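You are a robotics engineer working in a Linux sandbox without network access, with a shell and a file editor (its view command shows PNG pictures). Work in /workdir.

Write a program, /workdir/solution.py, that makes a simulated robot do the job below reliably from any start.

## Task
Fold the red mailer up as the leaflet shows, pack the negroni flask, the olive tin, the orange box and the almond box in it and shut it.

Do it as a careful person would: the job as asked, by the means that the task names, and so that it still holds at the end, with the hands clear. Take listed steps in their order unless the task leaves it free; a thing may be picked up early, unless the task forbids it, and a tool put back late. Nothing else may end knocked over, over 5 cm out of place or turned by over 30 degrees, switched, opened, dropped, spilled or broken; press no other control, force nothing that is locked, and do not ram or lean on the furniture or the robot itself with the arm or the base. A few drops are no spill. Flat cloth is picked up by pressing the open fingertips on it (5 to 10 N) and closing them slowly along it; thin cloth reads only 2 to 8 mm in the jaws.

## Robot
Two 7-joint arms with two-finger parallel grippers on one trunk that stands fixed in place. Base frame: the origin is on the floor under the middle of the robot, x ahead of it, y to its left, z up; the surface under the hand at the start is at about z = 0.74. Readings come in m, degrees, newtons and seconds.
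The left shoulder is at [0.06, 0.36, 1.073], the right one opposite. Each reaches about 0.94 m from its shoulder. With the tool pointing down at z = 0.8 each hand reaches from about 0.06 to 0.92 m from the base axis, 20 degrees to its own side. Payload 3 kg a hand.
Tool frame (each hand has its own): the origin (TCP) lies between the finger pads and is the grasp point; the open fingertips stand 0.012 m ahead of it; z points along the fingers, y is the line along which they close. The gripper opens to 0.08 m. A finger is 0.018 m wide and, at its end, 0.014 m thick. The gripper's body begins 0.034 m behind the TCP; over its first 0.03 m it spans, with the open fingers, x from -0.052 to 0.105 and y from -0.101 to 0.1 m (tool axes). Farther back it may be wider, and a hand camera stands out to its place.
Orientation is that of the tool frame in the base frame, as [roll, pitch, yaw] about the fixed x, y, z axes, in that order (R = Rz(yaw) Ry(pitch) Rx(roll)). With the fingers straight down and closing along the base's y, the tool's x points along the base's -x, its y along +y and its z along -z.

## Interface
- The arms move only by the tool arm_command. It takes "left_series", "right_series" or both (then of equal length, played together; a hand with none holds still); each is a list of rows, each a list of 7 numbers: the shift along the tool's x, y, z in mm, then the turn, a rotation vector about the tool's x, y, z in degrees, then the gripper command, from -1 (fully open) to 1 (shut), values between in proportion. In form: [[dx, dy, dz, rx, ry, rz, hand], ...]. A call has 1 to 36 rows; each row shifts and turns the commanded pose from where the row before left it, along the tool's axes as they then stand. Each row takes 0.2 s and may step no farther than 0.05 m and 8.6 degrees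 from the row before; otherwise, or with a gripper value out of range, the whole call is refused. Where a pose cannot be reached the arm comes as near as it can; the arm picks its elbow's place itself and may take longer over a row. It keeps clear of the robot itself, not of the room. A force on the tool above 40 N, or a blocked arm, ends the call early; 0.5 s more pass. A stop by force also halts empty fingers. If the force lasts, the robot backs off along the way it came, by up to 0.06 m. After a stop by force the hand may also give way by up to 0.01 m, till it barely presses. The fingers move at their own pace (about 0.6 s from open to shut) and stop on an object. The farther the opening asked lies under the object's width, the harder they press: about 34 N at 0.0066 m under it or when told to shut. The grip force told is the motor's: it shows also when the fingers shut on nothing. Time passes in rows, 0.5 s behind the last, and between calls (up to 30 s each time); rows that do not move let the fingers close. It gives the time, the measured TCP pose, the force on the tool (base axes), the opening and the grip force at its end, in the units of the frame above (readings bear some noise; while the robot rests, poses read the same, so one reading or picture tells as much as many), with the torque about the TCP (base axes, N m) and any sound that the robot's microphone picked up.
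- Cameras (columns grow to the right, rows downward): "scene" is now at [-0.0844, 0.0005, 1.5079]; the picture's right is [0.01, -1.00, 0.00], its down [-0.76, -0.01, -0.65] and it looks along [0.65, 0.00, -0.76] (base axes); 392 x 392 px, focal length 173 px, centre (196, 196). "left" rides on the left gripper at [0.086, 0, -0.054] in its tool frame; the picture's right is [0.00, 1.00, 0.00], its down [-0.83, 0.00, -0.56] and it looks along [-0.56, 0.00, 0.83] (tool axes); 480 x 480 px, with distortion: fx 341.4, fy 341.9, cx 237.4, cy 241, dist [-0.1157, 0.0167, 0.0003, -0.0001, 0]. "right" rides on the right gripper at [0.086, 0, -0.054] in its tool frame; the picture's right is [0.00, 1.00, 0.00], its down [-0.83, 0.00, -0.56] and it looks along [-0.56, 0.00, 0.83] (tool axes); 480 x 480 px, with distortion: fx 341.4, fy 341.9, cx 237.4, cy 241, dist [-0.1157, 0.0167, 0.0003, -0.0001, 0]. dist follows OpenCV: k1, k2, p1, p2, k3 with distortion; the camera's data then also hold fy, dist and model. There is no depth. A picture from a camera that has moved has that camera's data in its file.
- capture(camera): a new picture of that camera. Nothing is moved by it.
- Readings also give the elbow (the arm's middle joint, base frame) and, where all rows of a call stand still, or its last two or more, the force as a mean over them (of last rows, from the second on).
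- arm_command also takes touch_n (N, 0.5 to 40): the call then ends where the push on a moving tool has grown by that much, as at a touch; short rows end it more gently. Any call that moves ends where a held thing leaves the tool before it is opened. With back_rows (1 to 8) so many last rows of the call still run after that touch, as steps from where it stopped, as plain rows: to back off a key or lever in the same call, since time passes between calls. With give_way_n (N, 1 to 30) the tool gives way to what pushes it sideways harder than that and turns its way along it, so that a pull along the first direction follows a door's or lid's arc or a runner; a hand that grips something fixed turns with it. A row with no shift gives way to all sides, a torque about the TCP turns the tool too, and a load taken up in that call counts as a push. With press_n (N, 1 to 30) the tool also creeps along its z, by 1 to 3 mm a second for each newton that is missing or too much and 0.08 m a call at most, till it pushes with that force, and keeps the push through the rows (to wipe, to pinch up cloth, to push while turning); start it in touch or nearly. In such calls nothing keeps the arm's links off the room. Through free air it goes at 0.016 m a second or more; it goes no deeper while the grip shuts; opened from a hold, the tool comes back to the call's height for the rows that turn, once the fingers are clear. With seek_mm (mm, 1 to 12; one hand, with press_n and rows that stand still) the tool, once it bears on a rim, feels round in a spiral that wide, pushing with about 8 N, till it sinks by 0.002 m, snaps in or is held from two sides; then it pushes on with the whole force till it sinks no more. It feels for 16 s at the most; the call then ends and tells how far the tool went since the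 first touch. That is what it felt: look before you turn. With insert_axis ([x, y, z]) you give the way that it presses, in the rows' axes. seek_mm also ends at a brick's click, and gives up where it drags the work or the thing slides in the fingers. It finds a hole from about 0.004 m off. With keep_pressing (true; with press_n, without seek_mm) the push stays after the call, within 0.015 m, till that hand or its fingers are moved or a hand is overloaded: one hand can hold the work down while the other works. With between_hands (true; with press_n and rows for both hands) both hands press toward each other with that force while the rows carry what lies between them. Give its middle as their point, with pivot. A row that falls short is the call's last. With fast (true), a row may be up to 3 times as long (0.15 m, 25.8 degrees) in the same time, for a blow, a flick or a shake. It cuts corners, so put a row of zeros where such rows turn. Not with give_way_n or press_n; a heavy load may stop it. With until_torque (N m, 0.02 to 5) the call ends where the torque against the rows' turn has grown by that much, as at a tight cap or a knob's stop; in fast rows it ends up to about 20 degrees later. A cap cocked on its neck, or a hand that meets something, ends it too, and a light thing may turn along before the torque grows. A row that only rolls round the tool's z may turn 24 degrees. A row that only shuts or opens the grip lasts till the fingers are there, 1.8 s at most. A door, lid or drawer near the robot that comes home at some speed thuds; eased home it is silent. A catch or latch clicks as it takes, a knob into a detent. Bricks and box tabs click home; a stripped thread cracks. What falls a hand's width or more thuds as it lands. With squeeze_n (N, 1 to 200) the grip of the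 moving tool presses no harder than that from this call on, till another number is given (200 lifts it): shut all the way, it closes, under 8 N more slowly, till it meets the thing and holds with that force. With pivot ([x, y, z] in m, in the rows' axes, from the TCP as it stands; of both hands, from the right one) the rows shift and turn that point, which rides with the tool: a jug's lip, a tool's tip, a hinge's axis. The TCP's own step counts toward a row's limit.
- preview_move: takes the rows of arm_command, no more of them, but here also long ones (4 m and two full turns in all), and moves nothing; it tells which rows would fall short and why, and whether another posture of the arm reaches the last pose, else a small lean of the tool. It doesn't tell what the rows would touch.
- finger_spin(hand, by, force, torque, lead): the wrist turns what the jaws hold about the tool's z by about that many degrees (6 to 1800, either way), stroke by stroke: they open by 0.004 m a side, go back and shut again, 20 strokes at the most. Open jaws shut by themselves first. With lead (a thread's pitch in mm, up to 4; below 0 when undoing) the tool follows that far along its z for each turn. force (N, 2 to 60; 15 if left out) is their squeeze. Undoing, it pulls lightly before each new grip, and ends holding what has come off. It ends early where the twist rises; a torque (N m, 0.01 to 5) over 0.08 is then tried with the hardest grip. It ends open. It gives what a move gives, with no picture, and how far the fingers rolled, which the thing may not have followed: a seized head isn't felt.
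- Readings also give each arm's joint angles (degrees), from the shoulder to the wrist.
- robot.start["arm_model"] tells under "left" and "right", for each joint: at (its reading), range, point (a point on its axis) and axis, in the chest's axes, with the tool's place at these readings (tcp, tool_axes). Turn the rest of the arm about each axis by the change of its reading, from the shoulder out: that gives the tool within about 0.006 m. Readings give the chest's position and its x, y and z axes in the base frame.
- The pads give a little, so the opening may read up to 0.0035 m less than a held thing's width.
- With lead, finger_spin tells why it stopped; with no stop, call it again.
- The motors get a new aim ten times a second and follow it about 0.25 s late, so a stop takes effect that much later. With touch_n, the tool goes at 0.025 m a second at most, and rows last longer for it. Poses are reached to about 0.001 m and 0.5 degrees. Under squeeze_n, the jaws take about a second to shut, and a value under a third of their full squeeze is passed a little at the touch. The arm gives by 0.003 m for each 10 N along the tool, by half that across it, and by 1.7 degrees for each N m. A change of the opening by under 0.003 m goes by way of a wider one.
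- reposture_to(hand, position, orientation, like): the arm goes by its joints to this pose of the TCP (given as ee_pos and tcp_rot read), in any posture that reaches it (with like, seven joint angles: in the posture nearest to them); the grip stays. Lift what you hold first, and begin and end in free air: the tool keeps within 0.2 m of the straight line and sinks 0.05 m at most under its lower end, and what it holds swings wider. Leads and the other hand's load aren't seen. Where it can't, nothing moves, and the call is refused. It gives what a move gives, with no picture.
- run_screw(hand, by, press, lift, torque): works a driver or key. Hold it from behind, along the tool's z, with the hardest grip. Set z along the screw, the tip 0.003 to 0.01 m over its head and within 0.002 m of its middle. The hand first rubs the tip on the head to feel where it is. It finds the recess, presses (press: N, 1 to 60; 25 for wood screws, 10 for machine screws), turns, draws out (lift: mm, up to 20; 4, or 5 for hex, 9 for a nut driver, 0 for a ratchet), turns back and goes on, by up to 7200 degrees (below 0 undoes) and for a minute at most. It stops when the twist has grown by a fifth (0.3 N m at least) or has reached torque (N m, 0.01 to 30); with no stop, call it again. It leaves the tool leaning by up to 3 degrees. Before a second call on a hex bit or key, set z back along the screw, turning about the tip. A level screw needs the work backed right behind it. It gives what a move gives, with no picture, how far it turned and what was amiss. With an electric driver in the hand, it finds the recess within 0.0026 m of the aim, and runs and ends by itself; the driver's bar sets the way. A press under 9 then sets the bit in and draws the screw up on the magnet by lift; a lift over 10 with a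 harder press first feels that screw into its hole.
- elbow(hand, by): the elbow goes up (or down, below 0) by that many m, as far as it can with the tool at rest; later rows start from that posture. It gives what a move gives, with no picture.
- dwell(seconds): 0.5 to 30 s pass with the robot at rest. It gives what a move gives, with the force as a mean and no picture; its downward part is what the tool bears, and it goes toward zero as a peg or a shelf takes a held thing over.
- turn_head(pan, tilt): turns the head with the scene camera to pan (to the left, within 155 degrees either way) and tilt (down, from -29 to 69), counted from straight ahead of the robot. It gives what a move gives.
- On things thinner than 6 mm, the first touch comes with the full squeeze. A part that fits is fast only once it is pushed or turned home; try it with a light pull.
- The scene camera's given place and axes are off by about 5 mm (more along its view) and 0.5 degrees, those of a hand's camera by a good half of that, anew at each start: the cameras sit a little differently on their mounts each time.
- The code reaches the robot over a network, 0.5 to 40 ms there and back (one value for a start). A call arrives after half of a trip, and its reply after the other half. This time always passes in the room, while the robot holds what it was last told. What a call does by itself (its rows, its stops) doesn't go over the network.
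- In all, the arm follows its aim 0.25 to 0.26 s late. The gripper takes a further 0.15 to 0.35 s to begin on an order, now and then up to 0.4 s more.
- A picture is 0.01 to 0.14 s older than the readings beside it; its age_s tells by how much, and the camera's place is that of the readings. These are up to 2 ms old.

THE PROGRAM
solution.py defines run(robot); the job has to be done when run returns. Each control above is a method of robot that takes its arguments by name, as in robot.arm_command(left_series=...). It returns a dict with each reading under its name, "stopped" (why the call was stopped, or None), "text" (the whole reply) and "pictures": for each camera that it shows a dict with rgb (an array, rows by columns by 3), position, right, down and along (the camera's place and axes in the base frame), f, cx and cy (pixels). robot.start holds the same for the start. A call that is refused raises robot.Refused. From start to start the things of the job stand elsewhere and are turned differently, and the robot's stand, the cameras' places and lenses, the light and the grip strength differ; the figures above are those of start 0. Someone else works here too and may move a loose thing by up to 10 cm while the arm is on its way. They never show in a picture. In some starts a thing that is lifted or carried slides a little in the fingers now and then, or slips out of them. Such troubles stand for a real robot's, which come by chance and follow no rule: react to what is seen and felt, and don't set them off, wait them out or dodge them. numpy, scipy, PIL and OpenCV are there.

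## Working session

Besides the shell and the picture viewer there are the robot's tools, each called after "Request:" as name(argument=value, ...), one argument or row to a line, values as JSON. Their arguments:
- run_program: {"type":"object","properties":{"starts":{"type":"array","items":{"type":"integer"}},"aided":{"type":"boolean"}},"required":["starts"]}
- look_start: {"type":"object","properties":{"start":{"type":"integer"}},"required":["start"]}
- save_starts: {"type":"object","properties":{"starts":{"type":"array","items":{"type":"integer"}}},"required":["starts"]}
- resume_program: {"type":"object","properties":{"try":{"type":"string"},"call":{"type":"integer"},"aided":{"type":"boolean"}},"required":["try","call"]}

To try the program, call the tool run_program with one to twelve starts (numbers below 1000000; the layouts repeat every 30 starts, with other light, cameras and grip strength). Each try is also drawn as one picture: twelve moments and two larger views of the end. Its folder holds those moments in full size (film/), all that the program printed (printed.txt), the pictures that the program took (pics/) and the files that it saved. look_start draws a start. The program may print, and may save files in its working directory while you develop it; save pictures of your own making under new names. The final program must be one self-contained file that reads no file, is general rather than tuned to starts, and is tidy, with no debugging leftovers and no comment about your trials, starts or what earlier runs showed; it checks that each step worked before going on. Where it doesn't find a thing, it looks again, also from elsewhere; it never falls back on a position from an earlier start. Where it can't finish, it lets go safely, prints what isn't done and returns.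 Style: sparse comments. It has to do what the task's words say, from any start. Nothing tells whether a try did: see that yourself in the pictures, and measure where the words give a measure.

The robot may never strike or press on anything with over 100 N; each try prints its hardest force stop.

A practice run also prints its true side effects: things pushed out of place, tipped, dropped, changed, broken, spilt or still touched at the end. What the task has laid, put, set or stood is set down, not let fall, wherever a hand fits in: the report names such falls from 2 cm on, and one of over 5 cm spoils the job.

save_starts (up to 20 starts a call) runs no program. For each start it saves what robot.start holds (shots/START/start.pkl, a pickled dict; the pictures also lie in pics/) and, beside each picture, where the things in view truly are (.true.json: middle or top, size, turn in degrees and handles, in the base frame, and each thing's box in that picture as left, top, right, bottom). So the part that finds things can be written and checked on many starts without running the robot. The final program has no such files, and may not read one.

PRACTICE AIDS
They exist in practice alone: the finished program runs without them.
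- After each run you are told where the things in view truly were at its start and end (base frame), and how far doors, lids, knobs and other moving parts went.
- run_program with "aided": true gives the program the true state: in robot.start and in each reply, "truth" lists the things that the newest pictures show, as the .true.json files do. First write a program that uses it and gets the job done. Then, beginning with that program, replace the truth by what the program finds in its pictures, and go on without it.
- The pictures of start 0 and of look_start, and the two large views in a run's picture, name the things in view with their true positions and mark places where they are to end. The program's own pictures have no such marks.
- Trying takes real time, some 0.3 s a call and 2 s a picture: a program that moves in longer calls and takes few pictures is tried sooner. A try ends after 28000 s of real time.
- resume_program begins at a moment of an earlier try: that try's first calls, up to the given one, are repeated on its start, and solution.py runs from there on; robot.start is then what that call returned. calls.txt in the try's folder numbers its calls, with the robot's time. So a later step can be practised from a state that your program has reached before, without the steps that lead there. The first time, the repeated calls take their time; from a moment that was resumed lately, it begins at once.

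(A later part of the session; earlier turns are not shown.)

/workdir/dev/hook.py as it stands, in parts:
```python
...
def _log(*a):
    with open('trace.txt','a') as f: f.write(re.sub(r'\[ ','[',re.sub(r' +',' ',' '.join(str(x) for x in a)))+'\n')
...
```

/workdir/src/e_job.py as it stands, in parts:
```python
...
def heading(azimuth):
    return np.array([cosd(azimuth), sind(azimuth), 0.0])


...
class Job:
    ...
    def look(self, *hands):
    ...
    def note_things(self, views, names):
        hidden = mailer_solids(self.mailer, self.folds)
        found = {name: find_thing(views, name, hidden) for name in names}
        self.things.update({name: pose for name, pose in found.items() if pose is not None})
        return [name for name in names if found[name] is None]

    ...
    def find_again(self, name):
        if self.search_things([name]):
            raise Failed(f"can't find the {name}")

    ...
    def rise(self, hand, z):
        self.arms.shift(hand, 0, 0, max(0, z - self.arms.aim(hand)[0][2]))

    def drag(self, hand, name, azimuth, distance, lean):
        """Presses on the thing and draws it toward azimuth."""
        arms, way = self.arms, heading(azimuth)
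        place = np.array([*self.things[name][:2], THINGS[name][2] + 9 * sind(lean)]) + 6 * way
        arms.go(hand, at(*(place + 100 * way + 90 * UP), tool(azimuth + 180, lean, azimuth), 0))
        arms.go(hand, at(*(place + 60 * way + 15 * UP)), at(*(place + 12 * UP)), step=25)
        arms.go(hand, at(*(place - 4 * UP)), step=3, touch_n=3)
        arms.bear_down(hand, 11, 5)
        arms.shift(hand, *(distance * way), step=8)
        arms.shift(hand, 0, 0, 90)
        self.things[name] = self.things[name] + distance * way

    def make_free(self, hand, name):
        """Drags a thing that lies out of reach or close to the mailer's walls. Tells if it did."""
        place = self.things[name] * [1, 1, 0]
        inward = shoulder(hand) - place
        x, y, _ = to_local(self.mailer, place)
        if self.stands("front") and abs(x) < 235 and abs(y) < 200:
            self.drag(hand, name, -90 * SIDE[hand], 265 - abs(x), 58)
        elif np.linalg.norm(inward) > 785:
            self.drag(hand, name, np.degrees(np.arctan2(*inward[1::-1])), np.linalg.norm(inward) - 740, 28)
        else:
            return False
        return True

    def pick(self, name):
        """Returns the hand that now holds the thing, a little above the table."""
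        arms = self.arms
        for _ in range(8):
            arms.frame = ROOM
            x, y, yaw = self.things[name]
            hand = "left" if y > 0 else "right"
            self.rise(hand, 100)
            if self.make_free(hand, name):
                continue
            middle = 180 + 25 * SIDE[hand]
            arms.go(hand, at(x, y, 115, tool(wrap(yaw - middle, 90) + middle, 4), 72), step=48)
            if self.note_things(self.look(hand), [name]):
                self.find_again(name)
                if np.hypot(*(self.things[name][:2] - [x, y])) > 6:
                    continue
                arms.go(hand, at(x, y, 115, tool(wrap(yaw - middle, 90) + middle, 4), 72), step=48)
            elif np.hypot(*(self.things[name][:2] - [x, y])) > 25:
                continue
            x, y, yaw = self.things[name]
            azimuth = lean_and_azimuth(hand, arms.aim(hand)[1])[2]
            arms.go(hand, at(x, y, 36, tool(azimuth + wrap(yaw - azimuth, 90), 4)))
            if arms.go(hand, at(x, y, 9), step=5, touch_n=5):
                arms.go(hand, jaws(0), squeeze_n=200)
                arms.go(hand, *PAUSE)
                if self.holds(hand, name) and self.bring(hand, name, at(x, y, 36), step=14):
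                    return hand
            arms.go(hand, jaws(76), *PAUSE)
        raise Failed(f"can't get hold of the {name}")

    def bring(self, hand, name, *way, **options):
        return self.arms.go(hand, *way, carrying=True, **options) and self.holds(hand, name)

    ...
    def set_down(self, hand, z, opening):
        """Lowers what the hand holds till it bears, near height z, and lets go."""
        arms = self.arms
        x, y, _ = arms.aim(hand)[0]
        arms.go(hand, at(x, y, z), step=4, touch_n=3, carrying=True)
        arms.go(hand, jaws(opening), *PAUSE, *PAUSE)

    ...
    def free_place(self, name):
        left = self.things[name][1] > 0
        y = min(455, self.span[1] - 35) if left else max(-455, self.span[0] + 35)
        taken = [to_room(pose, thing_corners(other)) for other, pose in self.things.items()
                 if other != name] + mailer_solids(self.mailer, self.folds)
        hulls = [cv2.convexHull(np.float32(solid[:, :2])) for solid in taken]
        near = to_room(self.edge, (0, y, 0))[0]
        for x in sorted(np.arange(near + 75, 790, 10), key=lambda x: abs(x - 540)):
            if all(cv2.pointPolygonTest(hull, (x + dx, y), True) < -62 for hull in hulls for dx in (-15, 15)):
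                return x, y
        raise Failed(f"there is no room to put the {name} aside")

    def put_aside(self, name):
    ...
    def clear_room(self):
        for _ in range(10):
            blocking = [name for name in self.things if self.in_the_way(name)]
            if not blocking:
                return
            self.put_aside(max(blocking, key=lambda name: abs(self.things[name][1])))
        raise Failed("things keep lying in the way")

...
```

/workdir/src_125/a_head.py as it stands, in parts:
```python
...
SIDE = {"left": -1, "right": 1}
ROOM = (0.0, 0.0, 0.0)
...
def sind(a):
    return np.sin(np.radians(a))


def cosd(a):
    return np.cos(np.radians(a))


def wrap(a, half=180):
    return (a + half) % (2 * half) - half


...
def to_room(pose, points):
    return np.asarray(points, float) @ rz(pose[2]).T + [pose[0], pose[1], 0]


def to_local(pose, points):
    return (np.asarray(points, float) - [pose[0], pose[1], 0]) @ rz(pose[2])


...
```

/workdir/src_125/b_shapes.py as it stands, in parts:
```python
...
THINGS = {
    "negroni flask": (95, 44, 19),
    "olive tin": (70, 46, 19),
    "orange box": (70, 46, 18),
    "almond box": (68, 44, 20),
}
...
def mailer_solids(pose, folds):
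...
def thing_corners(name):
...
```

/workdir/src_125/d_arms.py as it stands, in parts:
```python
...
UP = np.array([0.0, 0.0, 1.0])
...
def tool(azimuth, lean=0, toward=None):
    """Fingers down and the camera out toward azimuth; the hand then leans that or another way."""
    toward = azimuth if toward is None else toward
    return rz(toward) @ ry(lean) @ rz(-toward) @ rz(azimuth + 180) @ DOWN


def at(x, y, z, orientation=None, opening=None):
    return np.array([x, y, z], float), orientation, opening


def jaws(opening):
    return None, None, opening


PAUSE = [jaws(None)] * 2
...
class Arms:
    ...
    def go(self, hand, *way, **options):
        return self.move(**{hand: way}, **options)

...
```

View /workdir/dev/v.png

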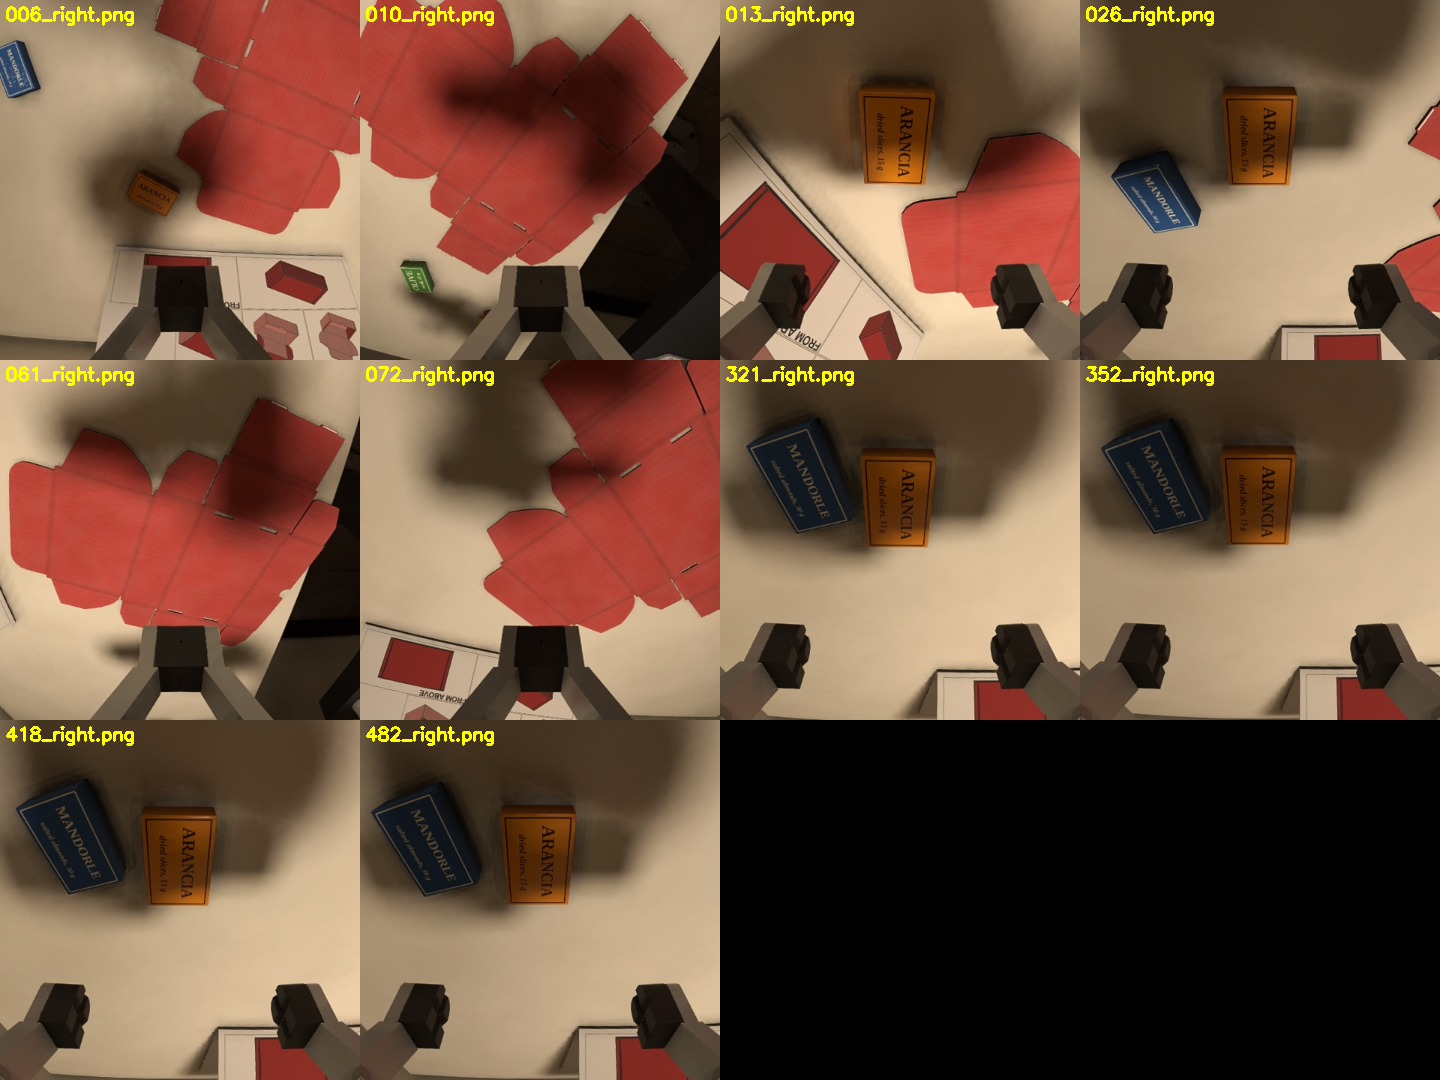

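```bash
cd /workdir && grep -n "def find_thing" -A62 src/c_vision.py; grep -n "def find_table" -A42 src/c_vision.py; cat dev/hook.py; ls dev | head -80 | tr '\n' ' '
```

```text
267:def find_thing(views, name, hidden):
268-    """The pose of the thing where it lies flat outside the hidden solids, or None."""
269-    corners = thing_corners(name)
270-    length, width, height = THINGS[name]
271-    level = height / 2
272-    label = prism(rectangle(-20, 4, -8, 8), height, height)
273-    top = ground(np.arange(-26, 27, 4), np.arange(-16, 17, 4), height)
274-    ways = np.array([(cosd(a), sind(a)) for a in range(0, 360, 10)]).T
275-    best = (3.2, None)
276-    for view in views:
277-        for rim, mask, blurred in blobs(view, name, hidden):
278-            seen = view.on_plane(rim, level)[:, :2]
279-            middle, sides, yaw = cv2.minAreaRect(np.float32(seen))
280-            if not (-25 < max(sides) - length < 30 and -10 < min(sides) - width < 30):
281-                continue
282-            extents = (seen @ ways).max(0)
283-
284-            def misses(values):
285-                outline = view.on_plane(view.project(to_room(values, corners)), level)
286-                return np.r_[(outline[:, :2] @ ways).max(0) + values[3] - extents, 2 * values[3]]
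287-
288-            for turn in range(0, 360 if name == "negroni flask" else 180, 90):
289-                result = least_squares(misses, [*middle, yaw + turn, 0], diff_step=1e-4, max_nfev=12)
290-                miss = np.sqrt(np.mean(result.fun ** 2)) + 6 * blurred
291-                if name == "negroni flask":
292-                    miss += 2 * (sample(mask, view.project(to_room(result.x, label))).mean() > 0.8)
293-                if miss < best[0] and view.name_by_colour(to_room(result.x, top)) == name:
294-                    best = miss, result.x[:3]
295-    return best[1]
296-
297-
298-def seen_packed(view, mailer, name):
299-    """Whether enough of the thing's colour shows on the floor of the open mailer."""
300-    pixels = view.project(to_room(mailer, ground(np.arange(-84, 85, 2), np.arange(-46, 53, 2), 30)))
301-    tints = np.stack([sample(view.yellow, pixels), sample(view.pink, pixels)], -1)
302-    nearest = np.linalg.norm(tints[..., None, :] - list(TINTS_INSIDE.values()), axis=-1).argmin(-1)
303-    return 4 * (nearest == list(TINTS_INSIDE).index(name)).sum() > 600
304-
305-
212:def find_table(views):
213-    """The pose of the table's front edge at y = 0, and the table's span along that edge."""
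214-    xs, ys = np.arange(200, 620, 1.0), np.arange(-480, 481, 6.0)
215-    points = []
216-    for view in views:
217-        pixels = view.project(ground(xs, ys))
218-        light = sample(view.light, pixels)
219-        usable = (sample(view.clear, pixels) > 0.99) & (sample(view.red > 0.24, pixels) < 0.01)
220-        rise = (light[6:] - light[:-6]) * (usable[6:] & usable[:-6])
221-        rise = cv2.blur(rise, (1, 5))
222-        points += [(xs[i + 3], y) for y, i, top in zip(ys, rise.argmax(0), rise.max(0)) if top > 0.15]
223-    if len(points) < 30:
224-        return None
225-    x, y = np.array(points).T
226-    lines = [(near, slope) for slope in np.arange(-0.3, 0.3, 0.004) for near in (x - slope * y)[::4]]
227-    near, slope = max(lines, key=lambda line: (np.abs(x - line[0] - line[1] * y) < 4).sum())
228-    on = np.abs(x - near - slope * y) < 5
229-    if on.sum() < 30:
230-        return None
231-    slope, near = np.polyfit(y[on], x[on], 1)
232-    edge = (near, 0.0, -np.degrees(np.arctan(slope)))
233-    span = []
234-    for sign in (-1, 1):
235-        across = sign * np.arange(380, 760, 3.0)
236-        drops, counts = 0, 0
237-        for view in views:
238-            pixels = view.project(to_room(edge, ground(np.arange(20, 420, 5.0), across)))
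239-            light, seen = sample(view.light, pixels), sample(view.clear, pixels) > 0.99
240-            seen = seen[:, 4:] & seen[:, :-4]
241-            drops = drops + (seen & (light[:, :-4] - light[:, 4:] > 0.15)).sum(0)
242-            counts = counts + seen.sum(0)
243-        ends = (counts < 20) | (drops > 0.6 * counts)
244-        span.append(across[2 + (ends.argmax() if ends.any() else len(ends) - 1)])
245-    return edge, span
246-
247-
248-def blobs(view, name, hidden):
249-    """Outlines of patches of the thing's colour, each with the share of its rim that is blurred."""
250-    colour = np.float32(view.coloured(name))
251-    contrast = [cv2.morphologyEx(np.float32(image), cv2.MORPH_GRADIENT, np.ones((5, 5)))
252-                for image in (colour / 0.45, view.light / 0.3)]
253-    shown = view.clear.copy()
254-    for solid in hidden:


# ======== DEV HOOK
import pickle, sys, time
np.set_printoptions(suppress=True, linewidth=250)
_H=dict(n=0,saves={},job=None,truth=None,t0=time.time())
def _log(*a):
    with open('trace.txt','a') as f: f.write(re.sub(r'\[ ','[',re.sub(r' +',' ',' '.join(str(x) for x in a)))+'\n')
def _T():
    return {t['name'].replace('red mailer ',''):t for t in _H['truth'] or []}
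def _where():
    f=sys._getframe(); out=[]
    while f:
        if isinstance(f.f_locals.get('self'),Job) and f.f_code.co_name[0] not in '_<': out.append(f'{f.f_code.co_name}:{f.f_lineno}')
        f=f.f_back
    return '<'.join(out[:2]) if out and out[0].split(':')[0] in ('hold_flat','ease_off','rise','set_down','bring') else out[0] if out else '-'
class _Robot:
    def __init__(s,r): s.r=r; s.start=r.start; s.Refused=r.Refused; _H['truth']=r.start.get('truth')
    def __getattr__(s,name):
        def call(**k):
            q=getattr(s.r,name)(**k); _H['n']+=1; _H['truth']=q.get('truth') or _H['truth']; job=_H['job']
            if name in ('capture','preview_move'): return q
            A=job.arms; old=A.state; A.state=q; T=_T(); m=T.get('red mailer'); ab=lambda n:''.join(w[0] for w in n.split())
            hs=[h for h in HANDS if h+'_series' in k or k.get('hand')==h or np.linalg.norm(A.force(h))>3]
            t=' '.join(f"{h[0].upper()}{np.round(A.place(h)).astype(int)}F{np.round(A.force(h)).astype(int)}w{A.opening(h):.0f}" for h in hs)
            b=f"box{np.round(to_local(A.frame,np.array(m['centre'])*1000-[0,0,741])).astype(int)}{wrap(m['yaw']-A.frame[2]):+.0f}t{m['tilt']}" if m else ''
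            a=' '.join(f"{ab(n)}={t['now']:.0f}" for n,t in sorted(T.items()) if 'now' in t and abs(t['now']-_H.setdefault('ang',{}).get(n,0))>2.5 and not _H['ang'].update({n:t['now']}))
            for n_ in THINGS:
                if n_ in T:
                    c=np.array(T[n_]['centre'])*1000-[0,0,740]
                    for h in hs:
                        p_,R_=A.measured(h)
                        if np.linalg.norm(c-p_)<40 and A.opening(h)<60: a+=f" {n_[:3]}{np.round((c-p_)@R_).astype(int)}t{T[n_]['tilt']}"
            if _where().startswith('seatX') and all(hs[-1 if 'right_series' in k else 0]+n in T for n in (' outer wall',' wall top',' inner wall')):
                h=hs[-1 if 'right_series' in k else 0]; o,tp,i=[T[h+n]['now'] for n in (' outer wall',' wall top',' inner wall')]
                tab=np.array([98.3,1.5,0])+59.2*heading(o)+6.5*heading(o+tp)+60*heading(o+tp+i)
                a+=f" <{o} {tp} {i} tab {tab[0]:.2f} {tab[1]:.2f} w{A.opening(h):.2f} g{q[h+'_grasp_force']:.0f} fw{T.get('front wall',{}).get('now')} bw{T.get('back wall',{}).get('now')}>"
            _log(_H['n'],_where(),t,b,a,*[l for l in q['text'].split('\n') if l.startswith('heard') or 'short' in l],('STOP '+q['stopped'][:90]) if q['stopped'] and 'as much' not in q['stopped'] else '')
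            with open('joints.txt','a') as f: f.write(f"{_H['n']} {q['clock']:.0f}s {np.round(q['left_joint angles']).astype(int)} {np.round(q['right_joint angles']).astype(int)}\n")
            A.state=old; return q
        return call
_vinit=View.__init__
def _vi(s,hand,picture,opening,white=None):
    _vinit(s,hand,picture,opening,white); s.opening=opening; s.key=[float(x) for x in picture['position']]
View.__init__=_vi
def _ev(kind,views,**k):
    with open('events.pkl','ab') as f: pickle.dump(dict(kind=kind,n=_H['n'],views=[(v.hand,v.key,v.opening,v.white,v.mount.copy()) for v in views],truth=_T(),**k),f)
_fit=fit_mailer
def _err(pose):
    m=_T().get('red mailer')
    return f"err{np.round(to_local(pose,np.array(m['centre'])*1000-[0,0,741])[:2],1)}{wrap(m['yaw']-pose[2]):+.1f}" if m else np.round(pose,1)
def fit_mailer(views,pose,folds,loose=(),**k):
    r=_fit(views,pose,folds,loose,**k)
    if _H.get('qs') is not None: _H['qs'].append(round(100*r[2])); return r
    _log('  FIT',_H['n'],f'q={r[2]:.2f}',_err(r[0]),np.round(np.r_[views[0].mount,views[-1].mount],1) if k.get('calibrate') else '')
    _ev('fit',views,pose=pose,folds=dict(folds),loose=loose,r=r,k=k)
    return r
_loc=Job.locate
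def _locate(self,views,fold,*loose):
    _H['qs']=[]; _ev('loc',views,pose=self.mailer,folds=dict(self.folds),fold=fold,loose=loose); n=len(FOLDS[fold][1]) if fold else 1
    try: _loc(self,views,fold,*loose)
    finally:
        names=[*loose,*(FOLDS[fold][1][0] if fold else [])]; ab=lambda n:''.join(w[0] for w in n.split())
        _log('  LOC',_H['n'],fold,_H['qs'][-n:],f"n={len(_H['qs'])//n}",_err(self.mailer),' '.join(f"{ab(k)}={self.folds.get(k,0):.0f}" for k in names)); _H['qs']=None
Job.locate=_locate
_find=find_thing
def find_thing(views,name,*a):
    r=_find(views,name,*a); t=_T().get(name); _ev('find',views,name=name,a=a,r=r)
    _log('  FIND',_H['n'],name,None if r is None else np.round(r),f"true {np.round(np.array(t['centre'])*1000-[0,0,740])} {t['yaw']} t{t['tilt']}" if t else ''); return r
_sp=seen_packed
def seen_packed(view,mailer,name):
    pixels = view.project(to_room(mailer, ground(np.arange(-84, 85, 2), np.arange(-46, 53, 2), 30)))
    tints = np.stack([sample(view.yellow, pixels), sample(view.pink, pixels)], -1)
    nearest = np.linalg.norm(tints[..., None, :] - list(TINTS_INSIDE.values()), axis=-1).argmin(-1)
    _ev('packed',[view],mailer=mailer,name=name); _log('  PACKED',_H['n'],name,4*np.bincount(nearest.ravel(),minlength=5)[1:]); return _sp(view,mailer,name)
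def _save(job,i):
    _H['saves'][i]=pickle.loads(pickle.dumps(dict(n=_H['n'],job={k:v for k,v in job.__dict__.items() if k not in('robot','arms')},aims=job.arms.aims,frame=job.arms.frame)))
    pickle.dump(_H['saves'],open('state.pkl','wb'))
def run(robot):
    robot=_Robot(robot); job=_H['job']=Job(robot); first=0
    if RESUME:
        first,s=pickle.loads(bytes.fromhex(RESUME)); job.__dict__.update(s['job']); job.arms.aims=s['aims']; job.arms.frame=s['frame']; _H['n']=s['n']
    _lg=Job.let_go
    def lg(self):
        _log('== LET GO',repr(sys.exc_info()[1])); robot.capture(camera='scene'); _lg(self)
    Job.let_go=lg
    for i,(name,step,fold) in list(enumerate(job.steps()))[first:LAST+1]:
        if SCENE and i>1: robot.capture(camera='scene')
        _save(job,i); _log('== STEP',i,name,'call',_H['n'],f"real {time.time()-_H['t0']:.0f}s robot {job.arms.state['clock']:.0f}s")
        try: job.carry_out(step,fold)
        except (Failed,robot.Refused) as e:
            _log('== FAILED',e); print('FAILED',name,e); robot.capture(camera='scene'); job.look(); return
    _save(job,LAST+1); _log('== DONE call',_H['n'],f"real {time.time()-_H['t0']:.0f}s robot {job.arms.state['clock']:.0f}s")
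all_a.png all_b.png arm.py b e.py ends.py final_104.py final_110.py final_122.py final_125.py hook.py inj.py last_inj.py lg lib0.py lib1.py mk mkset.py mont.py moved.py q.py rect.py res.pkl set.pkl sides.py sum.py survey.py t.py t1.py t10.py t11.py t2.py t3.py t4.py t5.py t6.py t7.py t8.py t9.py top.py tr v.png v2.png vt.py x.py x1.py x2.py x3.py x_clear.py x_hold.py x_inj2.py x_inj3.py x_jolt.py x_print.py xd.py 
```

```bash
cd /workdir && python3 - <<'E'
p='src/e_job.py'; s=open(p).read()
def rep(a,b):
    global s
    assert s.count(a)==1,(s.count(a),a)
    s=s.replace(a,b)
rep('''    def drag(self, hand, name, azimuth, distance, lean):
        """Presses on the thing and draws it toward azimuth."""
        arms, way = self.arms, heading(azimuth)
        place = np.array([*self.things[name][:2], THINGS[name][2] + 9 * sind(lean)]) + 6 * way
        arms.go(hand, at(*(place + 100 * way + 90 * UP), tool(azimuth + 180, lean, azimuth), 0))
        arms.go(hand, at(*(place + 60 * way + 15 * UP)), at(*(place + 12 * UP)), step=25)
''','''    def drag(self, hand, name, azimuth, distance, lean=0):
        """Presses on the thing and draws it toward azimuth; a leaning hand comes in from there."""
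        arms, way = self.arms, heading(azimuth)
        out, orientation = (way, tool(azimuth + 180, lean, azimuth)) if lean else (0, tool(180))
        place = np.array([*self.things[name][:2], THINGS[name][2] + 9 * sind(lean)]) + 6 * out
        arms.go(hand, at(*(place + 100 * out + 90 * UP), orientation, 0))
        arms.go(hand, at(*(place + 60 * out + 15 * UP)), at(*(place + 12 * UP)), step=25)
''')
rep('''    def make_free(self, hand, name):
        """Drags a thing that lies out of reach or close to the mailer's walls. Tells if it did."""
''','''    def others(self, name):
        return [to_room(pose, thing_corners(other)) for other, pose in self.things.items() if other != name]

    def finger_room(self, name, pose):
        return min(gap(to_room(pose, (0, y, 0)), self.others(name)) for y in (-43, 43))

    def way_out(self, name, distance):
        """The azimuth that leads clear of the other things, the mailer and the table's edges."""
        def room(azimuth):
            pose = self.things[name] + distance * heading(azimuth)
            depth, across, _ = to_local(self.edge, pose * [1, 1, 0])
            apart = gap(pose, self.others(name) + mailer_solids(self.mailer, self.folds))
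            inside = min(depth, across - self.span[0], self.span[1] - across)
            return min(self.finger_room(name, pose), apart - 40, inside - 15)

        return max(range(0, 360, 20), key=room)

    def make_free(self, hand, name):
        """Drags a thing that lies out of reach, or close to the mailer or another thing. Tells if it did."""
''')
rep('''np.linalg.norm(inward) - 740, 28)
        else:
''','''np.linalg.norm(inward) - 740, 28)
        elif self.finger_room(name, self.things[name]) < 13:
            self.drag(hand, name, self.way_out(name, 45), 45)
        else:
''')
rep('''                    return hand
            arms.go(hand, jaws(76), *PAUSE)
''','''                    return hand
            arms.go(hand, jaws(76), *PAUSE)
            self.rise(hand, 170)
            self.note_things(self.look(hand), list(self.things))
''')
rep('''        taken = [to_room(pose, thing_corners(other)) for other, pose in self.things.items()
                 if other != name] + mailer_solids(self.mailer, self.folds)
        hulls = [cv2.convexHull(np.float32(solid[:, :2])) for solid in taken]
''','''        taken = self.others(name) + mailer_solids(self.mailer, self.folds)
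''')
rep('''all(cv2.pointPolygonTest(hull, (x + dx, y), True) < -62 for hull in hulls for dx in (-15, 15))''','''all(gap((x + dx, y), taken) > 62 for dx in (-15, 15))''')
open(p,'w').write(s)
p='src/b_shapes.py'; s=open(p).read()
print(repr(s[-200:]))
s=s.rstrip('\n')+'''


def gap(spot, solids):
    """How far the spot lies outside the solids, seen from above."""
    hulls = [cv2.convexHull(np.float32(solid[:, :2])) for solid in solids]
    point = float(spot[0]), float(spot[1])
    return min((-cv2.pointPolygonTest(hull, point, True) for hull in hulls), default=np.inf)


'''
open(p,'w').write(s)
E
cat > dev/x_crowd.py <<'E'

def _crowd(self):
    rng=np.random.default_rng(int(abs(self.mailer[0]*100)))
    arms=self.arms
    _log('span',self.span,'edge',np.round(self.edge))
    for pair in (("orange box","almond box"),("negroni flask","olive tin")):
      for rep in range(2):
        a,b=pair if rep==0 else pair[::-1]
        # b is put beside a, then a is picked
        arms.frame=ROOM
        cands=[]
        for side in (-1,1):
            for turn in (0,15,-20,90):
                g=17 if turn!=90 else 4
                half=THINGS[b][1]/2*abs(cosd(turn))+THINGS[b][0]/2*abs(sind(turn))
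                p=to_room(self.things[a],(rng.uniform(-12,12),side*(THINGS[a][1]/2+g+half),0))
                d,c,_=to_local(self.edge,p)
                if d>50 and self.span[0]+45<c<self.span[1]-45 and gap(p,mailer_solids(self.mailer,self.folds))>55: cands.append((p,turn,side))
        if not cands: _log('no cand',a,b); continue
        p,turn,side=cands[rng.integers(len(cands))]; stale=rng.random()<0.5
        _log('== CROWD',a,b,turn,side,'stale' if stale else 'known')
        hand=self.pick(b); yaw=self.things[a][2]+turn; middle=180+25*SIDE[hand]
        if not self.bring(hand,b,at(p[0],p[1],36,tool(wrap(yaw-middle,90)+middle,4)),step=30):
            arms.go(hand, jaws(76), *PAUSE); self.rise(hand,115); self.find_again(b); continue
        self.set_down(hand,8,THINGS[b][1]+4); self.rise(hand,100)
        self.things[b]=np.array([p[0],p[1],yaw])
        if turn!=90: self.drag(hand,b,self.things[a][2]-90*side,15)
        if stale: self.things[b]=self.things[b]+[150,0,0]
        _log('== PICK')
        self.put_aside(a)
        self.find_again(b)
        self.clear_room()
_st=Job.steps
Job.steps=lambda self:_st(self)[:2]+[('crowd',lambda:_crowd(self),None)]
E
SCENE=0 EXP=dev/x_crowd.py dev/b && echo ok
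```

```text
' width / 2), 0, height)\n    return np.vstack([prism(rectangle(-length / 2, 27, -width / 2, width / 2), 2, height - 2),\n                      prism(rectangle(35, length / 2, -7, 7), 5, height - 5)])\n\n\n'
ok
```

Request:
run_program(
  starts=[21,18,12,4],
  aided=true,
)

```text
start 21: the program ran to its end; ended at 318 s after 257 calls; force stops 0; side effects: none; picture: runs/128_start21/film.png
truly, at the start (base frame, m): red mailer middle [0.565, -0.113, 0.741], turned -109.0 degrees; negroni flask middle [0.532, 0.224, 0.749], turned 40.0 degrees; red mailer inside top [0.568, -0.115, 0.743], turned -109.0 degrees; olive tin middle [0.709, 0.163, 0.749], turned -68.0 degrees; orange box middle [0.777, -0.347, 0.749], turned 61.0 degrees; almond box middle [0.589, -0.538, 0.75], turned 15.0 degrees; red mailer left front ear middle [0.521, 0.029, 0.741], turned to -0.0 degrees (shut 90.0, open 0.0); red mailer right inner wall middle [0.502, -0.296, 0.741], turned to 0.0 degrees (shut 90.0, open 0.0); red mailer right wall top middle [0.512, -0.266, 0.741], turned to 0.0 degrees (shut 90.0, open 0.0); red mailer right front ear middle [0.443, -0.2, 0.741], turned to -0.0 degrees (shut 90.0, open 0.0); red mailer front wall middle [0.481, -0.085, 0.741], turned to 0.0 degrees (shut 90.0, open 0.0); red mailer right outer wall middle [0.523, -0.235, 0.741], turned to -0.0 degrees (shut 90.0, open 0.0); red mailer left outer wall middle [0.606, 0.008, 0.741], turned to -0.0 degrees (shut 90.0, open 0.0); red mailer left wall top middle [0.617, 0.039, 0.741], turned to 0.0 degrees (shut 90.0, open 0.0); red mailer right back ear middle [0.608, -0.256, 0.741], turned to 0.0 degrees (shut 90.0, open 0.0); red mailer left inner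 wall middle [0.627, 0.069, 0.741], turned to 0.0 degrees (shut 90.0, open 0.0)
truly, at the end (base frame, m): red mailer middle [0.565, -0.113, 0.741], turned -109.0 degrees; negroni flask middle [0.513, 0.455, 0.749], turned 0.0 degrees; red mailer inside top [0.568, -0.115, 0.743], turned -109.0 degrees; olive tin middle [0.635, 0.455, 0.749], turned 0.0 degrees; orange box middle [0.538, -0.565, 0.749], turned 88.0 degrees; almond box middle [0.536, -0.455, 0.75], turned 1.0 degrees; red mailer right inner wall middle [0.502, -0.296, 0.741], turned to 0.0 degrees (shut 90.0, open 0.0); red mailer right wall top middle [0.512, -0.266, 0.741], turned to 0.0 degrees (shut 90.0, open 0.0); red mailer right outer wall middle [0.523, -0.235, 0.741], turned to -0.0 degrees (shut 90.0, open 0.0); red mailer right back ear middle [0.608, -0.256, 0.741], turned to 0.0 degrees (shut 90.0, open 0.0); red mailer right front ear middle [0.443, -0.2, 0.741], turned to -0.0 degrees (shut 90.0, open 0.0); red mailer right lid wing middle [0.696, -0.274, 0.741], turned to 0.0 degrees (shut 90.0, open 0.0); red mailer left inner wall middle [0.627, 0.069, 0.741], turned to 0.0 degrees (shut 90.0, open 0.0); red mailer back wall middle [0.648, -0.142, 0.741], turned to -0.0 degrees (shut 90.0, open 0.0); red mailer front wall middle [0.481, -0.085, 0.741], turned to 0.0 degrees (shut 90.0, open 0.0); red mailer left front ear middle [0.521, 0.029, 0.741], turned to -0.0 degrees (shut 90.0, open 0.0)
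truly, parts that move: red mailer left front ear turns from 90 (shut) to 0 (open) degrees: -0 at the start, -0 to -0 on the way, -0 at the end; red mailer right inner wall turns from 90 (shut) to 0 (open) degrees: 0 at the start, 0 to 0 on the way, 0 at the end; red mailer right wall top turns from 90 (shut) to 0 (open) degrees: 0 at the start, 0 to 0 on the way, 0 at the end; red mailer right front ear turns from 90 (shut) to 0 (open) degrees: -0 at the start, -0 to -0 on the way, -0 at the end; red mailer front wall turns from 90 (shut) to 0 (open) degrees: 0 at the start, 0 to 0 on the way, 0 at the end; red mailer right outer wall turns from 90 (shut) to 0 (open) degrees: -0 at the start, -0 to -0 on the way, -0 at the end; red mailer left outer wall turns from 90 (shut) to 0 (open) degrees: -0 at the start, -0 to -0 on the way, -0 at the end; red mailer left wall top turns from 90 (shut) to 0 (open) degrees: 0 at the start, 0 to 0 on the way, 0 at the end

start 18: the program ran to its end; ended at 355 s after 290 calls; force stops 0; side effects: none; picture: runs/128_start18/film.png
truly, at the start (base frame, m): red mailer middle [0.525, -0.013, 0.741], turned -118.0 degrees; negroni flask middle [0.436, 0.285, 0.749], turned -116.0 degrees; red mailer inside top [0.529, -0.015, 0.743], turned -118.0 degrees; olive tin middle [0.523, 0.274, 0.749], turned -105.0 degrees; orange box middle [0.414, -0.34, 0.749], turned -151.0 degrees; almond box middle [0.652, -0.284, 0.75], turned -75.0 degrees; red mailer right back ear middle [0.544, -0.161, 0.741], turned to 0.0 degrees (shut 90.0, open 0.0); red mailer right lid wing middle [0.629, -0.193, 0.741], turned to 0.0 degrees (shut 90.0, open 0.0); red mailer right wall top middle [0.449, -0.155, 0.741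], turned to 0.0 degrees (shut 90.0, open 0.0); red mailer right outer wall middle [0.464, -0.126, 0.741], turned to -0.0 degrees (shut 90.0, open 0.0); red mailer right inner wall middle [0.433, -0.183, 0.741], turned to 0.0 degrees (shut 90.0, open 0.0); red mailer back wall middle [0.603, -0.056, 0.741], turned to -0.0 degrees (shut 90.0, open 0.0); red mailer lid middle [0.679, -0.097, 0.741], turned to -0.0 degrees (shut 90.0, open 0.0); red mailer tuck flap middle [0.753, -0.136, 0.741], turned to -0.0 degrees (shut 90.0, open 0.0); red mailer right front ear middle [0.391, -0.079, 0.741], turned to -0.0 degrees (shut 90.0, open 0.0); red mailer left front ear middle [0.506, 0.134, 0.741], turned to -0.0 degrees (shut 90.0, open 0.0)
truly, at the end (base frame, m): red mailer middle [0.525, -0.013, 0.741], turned -118.0 degrees; negroni flask middle [0.545, 0.455, 0.749], turned -180.0 degrees; red mailer inside top [0.529, -0.015, 0.743], turned -118.0 degrees; olive tin middle [0.412, 0.455, 0.749], turned 0.0 degrees; orange box middle [0.486, -0.455, 0.749], turned 179.0 degrees; almond box middle [0.608, -0.455, 0.75], turned -180.0 degrees; red mailer left inner wall middle [0.617, 0.157, 0.741], turned to 0.0 degrees (shut 90.0, open 0.0); red mailer left front ear middle [0.506, 0.134, 0.741], turned to -0.0 degrees (shut 90.0, open 0.0); red mailer left outer wall middle [0.586, 0.099, 0.741], turned to -0.0 degrees (shut 90.0, open 0.0); red mailer right back ear middle [0.544, -0.161, 0.741], turned to 0.0 degrees (shut 90.0, open 0.0); red mailer right inner wall middle [0.433, -0.183, 0.741], turned to 0.0 degrees (shut 90.0, open 0.0); red mailer right lid wing middle [0.629, -0.193, 0.741], turned to 0.0 degrees (shut 90.0, open 0.0); red mailer right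 wall top middle [0.449, -0.155, 0.741], turned to 0.0 degrees (shut 90.0, open 0.0); red mailer right outer wall middle [0.464, -0.126, 0.741], turned to -0.0 degrees (shut 90.0, open 0.0); red mailer left back ear middle [0.659, 0.052, 0.741], turned to 0.0 degrees (shut 90.0, open 0.0)
truly, parts that move: red mailer right back ear turns from 90 (shut) to 0 (open) degrees: 0 at the start, 0 to 0 on the way, 0 at the end; red mailer right lid wing turns from 90 (shut) to 0 (open) degrees: 0 at the start, 0 to 0 on the way, 0 at the end; red mailer right wall top turns from 90 (shut) to 0 (open) degrees: 0 at the start, 0 to 0 on the way, 0 at the end; red mailer right outer wall turns from 90 (shut) to 0 (open) degrees: -0 at the start, -0 to -0 on the way, -0 at the end; red mailer right inner wall turns from 90 (shut) to 0 (open) degrees: 0 at the start, 0 to 0 on the way, 0 at the end; red mailer back wall turns from 90 (shut) to 0 (open) degrees: -0 at the start, -0 to -0 on the way, -0 at the end; red mailer lid turns from 90 (shut) to 0 (open) degrees: -0 at the start, -0 to -0 on the way, -0 at the end; red mailer tuck flap turns from 90 (shut) to 0 (open) degrees: -0 at the start, -0 to -0 on the way, -0 at the end

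start 12: the program ran to its end; ended at 329 s after 277 calls; force stops 0; side effects: none; picture: runs/128_start12/film.png
truly, at the start (base frame, m): red mailer middle [0.505, 0.055, 0.741], turned -107.0 degrees; negroni flask middle [0.6, 0.336, 0.749], turned 157.0 degrees; red mailer inside top [0.509, 0.053, 0.743], turned -107.0 degrees; olive tin middle [0.757, 0.274, 0.749], turned -150.0 degrees; orange box middle [0.639, -0.25, 0.749], turned 51.0 degrees; almond box middle [0.459, -0.272, 0.75], turned -121.0 degrees; red mailer right back ear middle [0.553, -0.087, 0.741], turned to 0.0 degrees (shut 90.0, open 0.0); red mailer right lid wing middle [0.642, -0.101, 0.741], turned to 0.0 degrees (shut 90.0, open 0.0); red mailer right inner wall middle [0.449, -0.13, 0.741], turned to 0.0 degrees (shut 90.0, open 0.0); red mailer left inner wall middle [0.562, 0.239, 0.741], turned to 0.0 degrees (shut 90.0, open 0.0); red mailer left wall top middle [0.552, 0.208, 0.741], turned to 0.0 degrees (shut 90.0, open 0.0); red mailer left outer wall middle [0.543, 0.177, 0.741], turned to -0.0 degrees (shut 90.0, open 0.0); red mailer right wall top middle [0.458, -0.099, 0.741], turned to 0.0 degrees (shut 90.0, open 0.0); red mailer left back ear middle [0.624, 0.145, 0.741], turned to 0.0 degrees (shut 90.0, open 0.0); red mailer right outer wall middle [0.468, -0.068, 0.741], turned to -0.0 degrees (shut 90.0, open 0.0); red mailer left front ear middle [0.457, 0.196, 0.741], turned to -0.0 degrees (shut 90.0, open 0.0)
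truly, at the end (base frame, m): red mailer middle [0.505, 0.055, 0.741], turned -107.0 degrees; negroni flask middle [0.524, 0.45, 0.749], turned 140.0 degrees; red mailer inside top [0.509, 0.053, 0.743], turned -107.0 degrees; olive tin middle [0.654, 0.455, 0.749], turned -180.0 degrees; orange box middle [0.662, -0.511, 0.749], turned 16.0 degrees; almond box middle [0.536, -0.455, 0.75], turned 180.0 degrees; red mailer left inner wall middle [0.562, 0.239, 0.741], turned to 0.0 degrees (shut 90.0, open 0.0); red mailer left wall top middle [0.552, 0.208, 0.741], turned to 0.0 degrees (shut 90.0, open 0.0); red mailer left outer wall middle [0.543, 0.177, 0.741], turned to -0.0 degrees (shut 90.0, open 0.0); red mailer left front ear middle [0.457, 0.196, 0.741], turned to -0.0 degrees (shut 90.0, open 0.0); red mailer left back ear middle [0.624, 0.145, 0.741], turned to 0.0 degrees (shut 90.0, open 0.0); red mailer right inner wall middle [0.449, -0.13, 0.741], turned to 0.0 degrees (shut 90.0, open 0.0); red mailer right wall top middle [0.458, -0.099, 0.741], turned to 0.0 degrees (shut 90.0, open 0.0); red mailer right back ear middle [0.553, -0.087, 0.741], turned to 0.0 degrees (shut 90.0, open 0.0); red mailer right lid wing middle [0.642, -0.101, 0.741], turned to 0.0 degrees (shut 90.0, open 0.0); red mailer right outer wall middle [0.468, -0.068, 0.741], turned to -0.0 degrees (shut 90.0, open 0.0)
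truly, parts that move: red mailer right back ear turns from 90 (shut) to 0 (open) degrees: 0 at the start, 0 to 0 on the way, 0 at the end; red mailer right lid wing turns from 90 (shut) to 0 (open) degrees: 0 at the start, 0 to 0 on the way, 0 at the end; red mailer right inner wall turns from 90 (shut) to 0 (open) degrees: 0 at the start, 0 to 0 on the way, 0 at the end; red mailer left inner wall turns from 90 (shut) to 0 (open) degrees: 0 at the start, 0 to 0 on the way, 0 at the end; red mailer left wall top turns from 90 (shut) to 0 (open) degrees: 0 at the start, 0 to 0 on the way, 0 at the end; red mailer left outer wall turns from 90 (shut) to 0 (open) degrees: -0 at the start, -0 to -0 on the way, -0 at the end; red mailer right wall top turns from 90 (shut) to 0 (open) degrees: 0 at the start, 0 to 0 on the way, 0 at the end; red mailer left back ear turns from 90 (shut) to 0 (open) degrees: 0 at the start, 0 to 0 on the way, 0 at the end

start 4: the program ran to its end; ended at 335 s after 278 calls; force stops 0; side effects: none; picture: runs/128_start4/film.png
truly, at the start (base frame, m): red mailer middle [0.663, 0.06, 0.741], turned 74.0 degrees; negroni flask middle [0.754, 0.317, 0.749], turned 24.0 degrees; red mailer inside top [0.659, 0.061, 0.743], turned 74.0 degrees; olive tin middle [0.753, 0.45, 0.749], turned -129.0 degrees; orange box middle [0.559, -0.325, 0.749], turned 124.0 degrees; almond box middle [0.688, -0.201, 0.75], turned -81.0 degrees; red mailer right lid wing middle [0.523, 0.213, 0.741], turned to 0.0 degrees (shut 90.0, open 0.0); red mailer right back ear middle [0.612, 0.2, 0.741], turned to 0.0 degrees (shut 90.0, open 0.0); red mailer right inner wall middle [0.716, 0.246, 0.741], turned to 0.0 degrees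 (shut 90.0, open 0.0); red mailer right wall top middle [0.707, 0.215, 0.741], turned to 0.0 degrees (shut 90.0, open 0.0); red mailer right outer wall middle [0.698, 0.183, 0.741], turned to -0.0 degrees (shut 90.0, open 0.0); red mailer left inner wall middle [0.61, -0.126, 0.741], turned to 0.0 degrees (shut 90.0, open 0.0); red mailer left wall top middle [0.619, -0.095, 0.741], turned to 0.0 degrees (shut 90.0, open 0.0); red mailer lid middle [0.494, 0.108, 0.741], turned to -0.0 degrees (shut 90.0, open 0.0); red mailer left back ear middle [0.546, -0.033, 0.741], turned to 0.0 degrees (shut 90.0, open 0.0); red mailer back wall middle [0.578, 0.084, 0.741], turned to -0.0 degrees (shut 90.0, open 0.0)
truly, at the end (base frame, m): red mailer middle [0.663, 0.06, 0.741], turned 74.0 degrees; negroni flask middle [0.538, 0.503, 0.749], turned 2.0 degrees; red mailer inside top [0.659, 0.061, 0.743], turned 74.0 degrees; olive tin middle [0.658, 0.455, 0.749], turned 180.0 degrees; orange box middle [0.515, -0.456, 0.749], turned -180.0 degrees; almond box middle [0.628, -0.455, 0.75], turned -180.0 degrees; red mailer right lid wing middle [0.523, 0.213, 0.741], turned to 0.0 degrees (shut 90.0, open 0.0); red mailer right back ear middle [0.612, 0.2, 0.741], turned to 0.0 degrees (shut 90.0, open 0.0); red mailer left inner wall middle [0.61, -0.126, 0.741], turned to 0.0 degrees (shut 90.0, open 0.0); red mailer lid middle [0.494, 0.108, 0.741], turned to -0.0 degrees (shut 90.0, open 0.0); red mailer right inner wall middle [0.716, 0.246, 0.741], turned to 0.0 degrees (shut 90.0, open 0.0); red mailer right wall top middle [0.707, 0.215, 0.741], turned to 0.0 degrees (shut 90.0, open 0.0); red mailer tuck flap middle [0.414, 0.131, 0.741], turned to -0.0 degrees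 (shut 90.0, open 0.0); red mailer right outer wall middle [0.698, 0.183, 0.741], turned to -0.0 degrees (shut 90.0, open 0.0); red mailer back wall middle [0.578, 0.084, 0.741], turned to -0.0 degrees (shut 90.0, open 0.0); red mailer left wall top middle [0.619, -0.095, 0.741], turned to 0.0 degrees (shut 90.0, open 0.0)
truly, parts that move: red mailer right lid wing turns from 90 (shut) to 0 (open) degrees: 0 at the start, 0 to 0 on the way, 0 at the end; red mailer right back ear turns from 90 (shut) to 0 (open) degrees: 0 at the start, 0 to 0 on the way, 0 at the end; red mailer right inner wall turns from 90 (shut) to 0 (open) degrees: 0 at the start, 0 to 0 on the way, 0 at the end; red mailer right wall top turns from 90 (shut) to 0 (open) degrees: 0 at the start, 0 to 0 on the way, 0 at the end; red mailer right outer wall turns from 90 (shut) to 0 (open) degrees: -0 at the start, -0 to -0 on the way, -0 at the end; red mailer left inner wall turns from 90 (shut) to 0 (open) degrees: 0 at the start, 0 to 0 on the way, 0 at the end; red mailer left wall top turns from 90 (shut) to 0 (open) degrees: 0 at the start, 0 to 0 on the way, 0 at the end; red mailer lid turns from 90 (shut) to 0 (open) degrees: -0 at the start, -0 to -0 on the way, -0 at the end
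```

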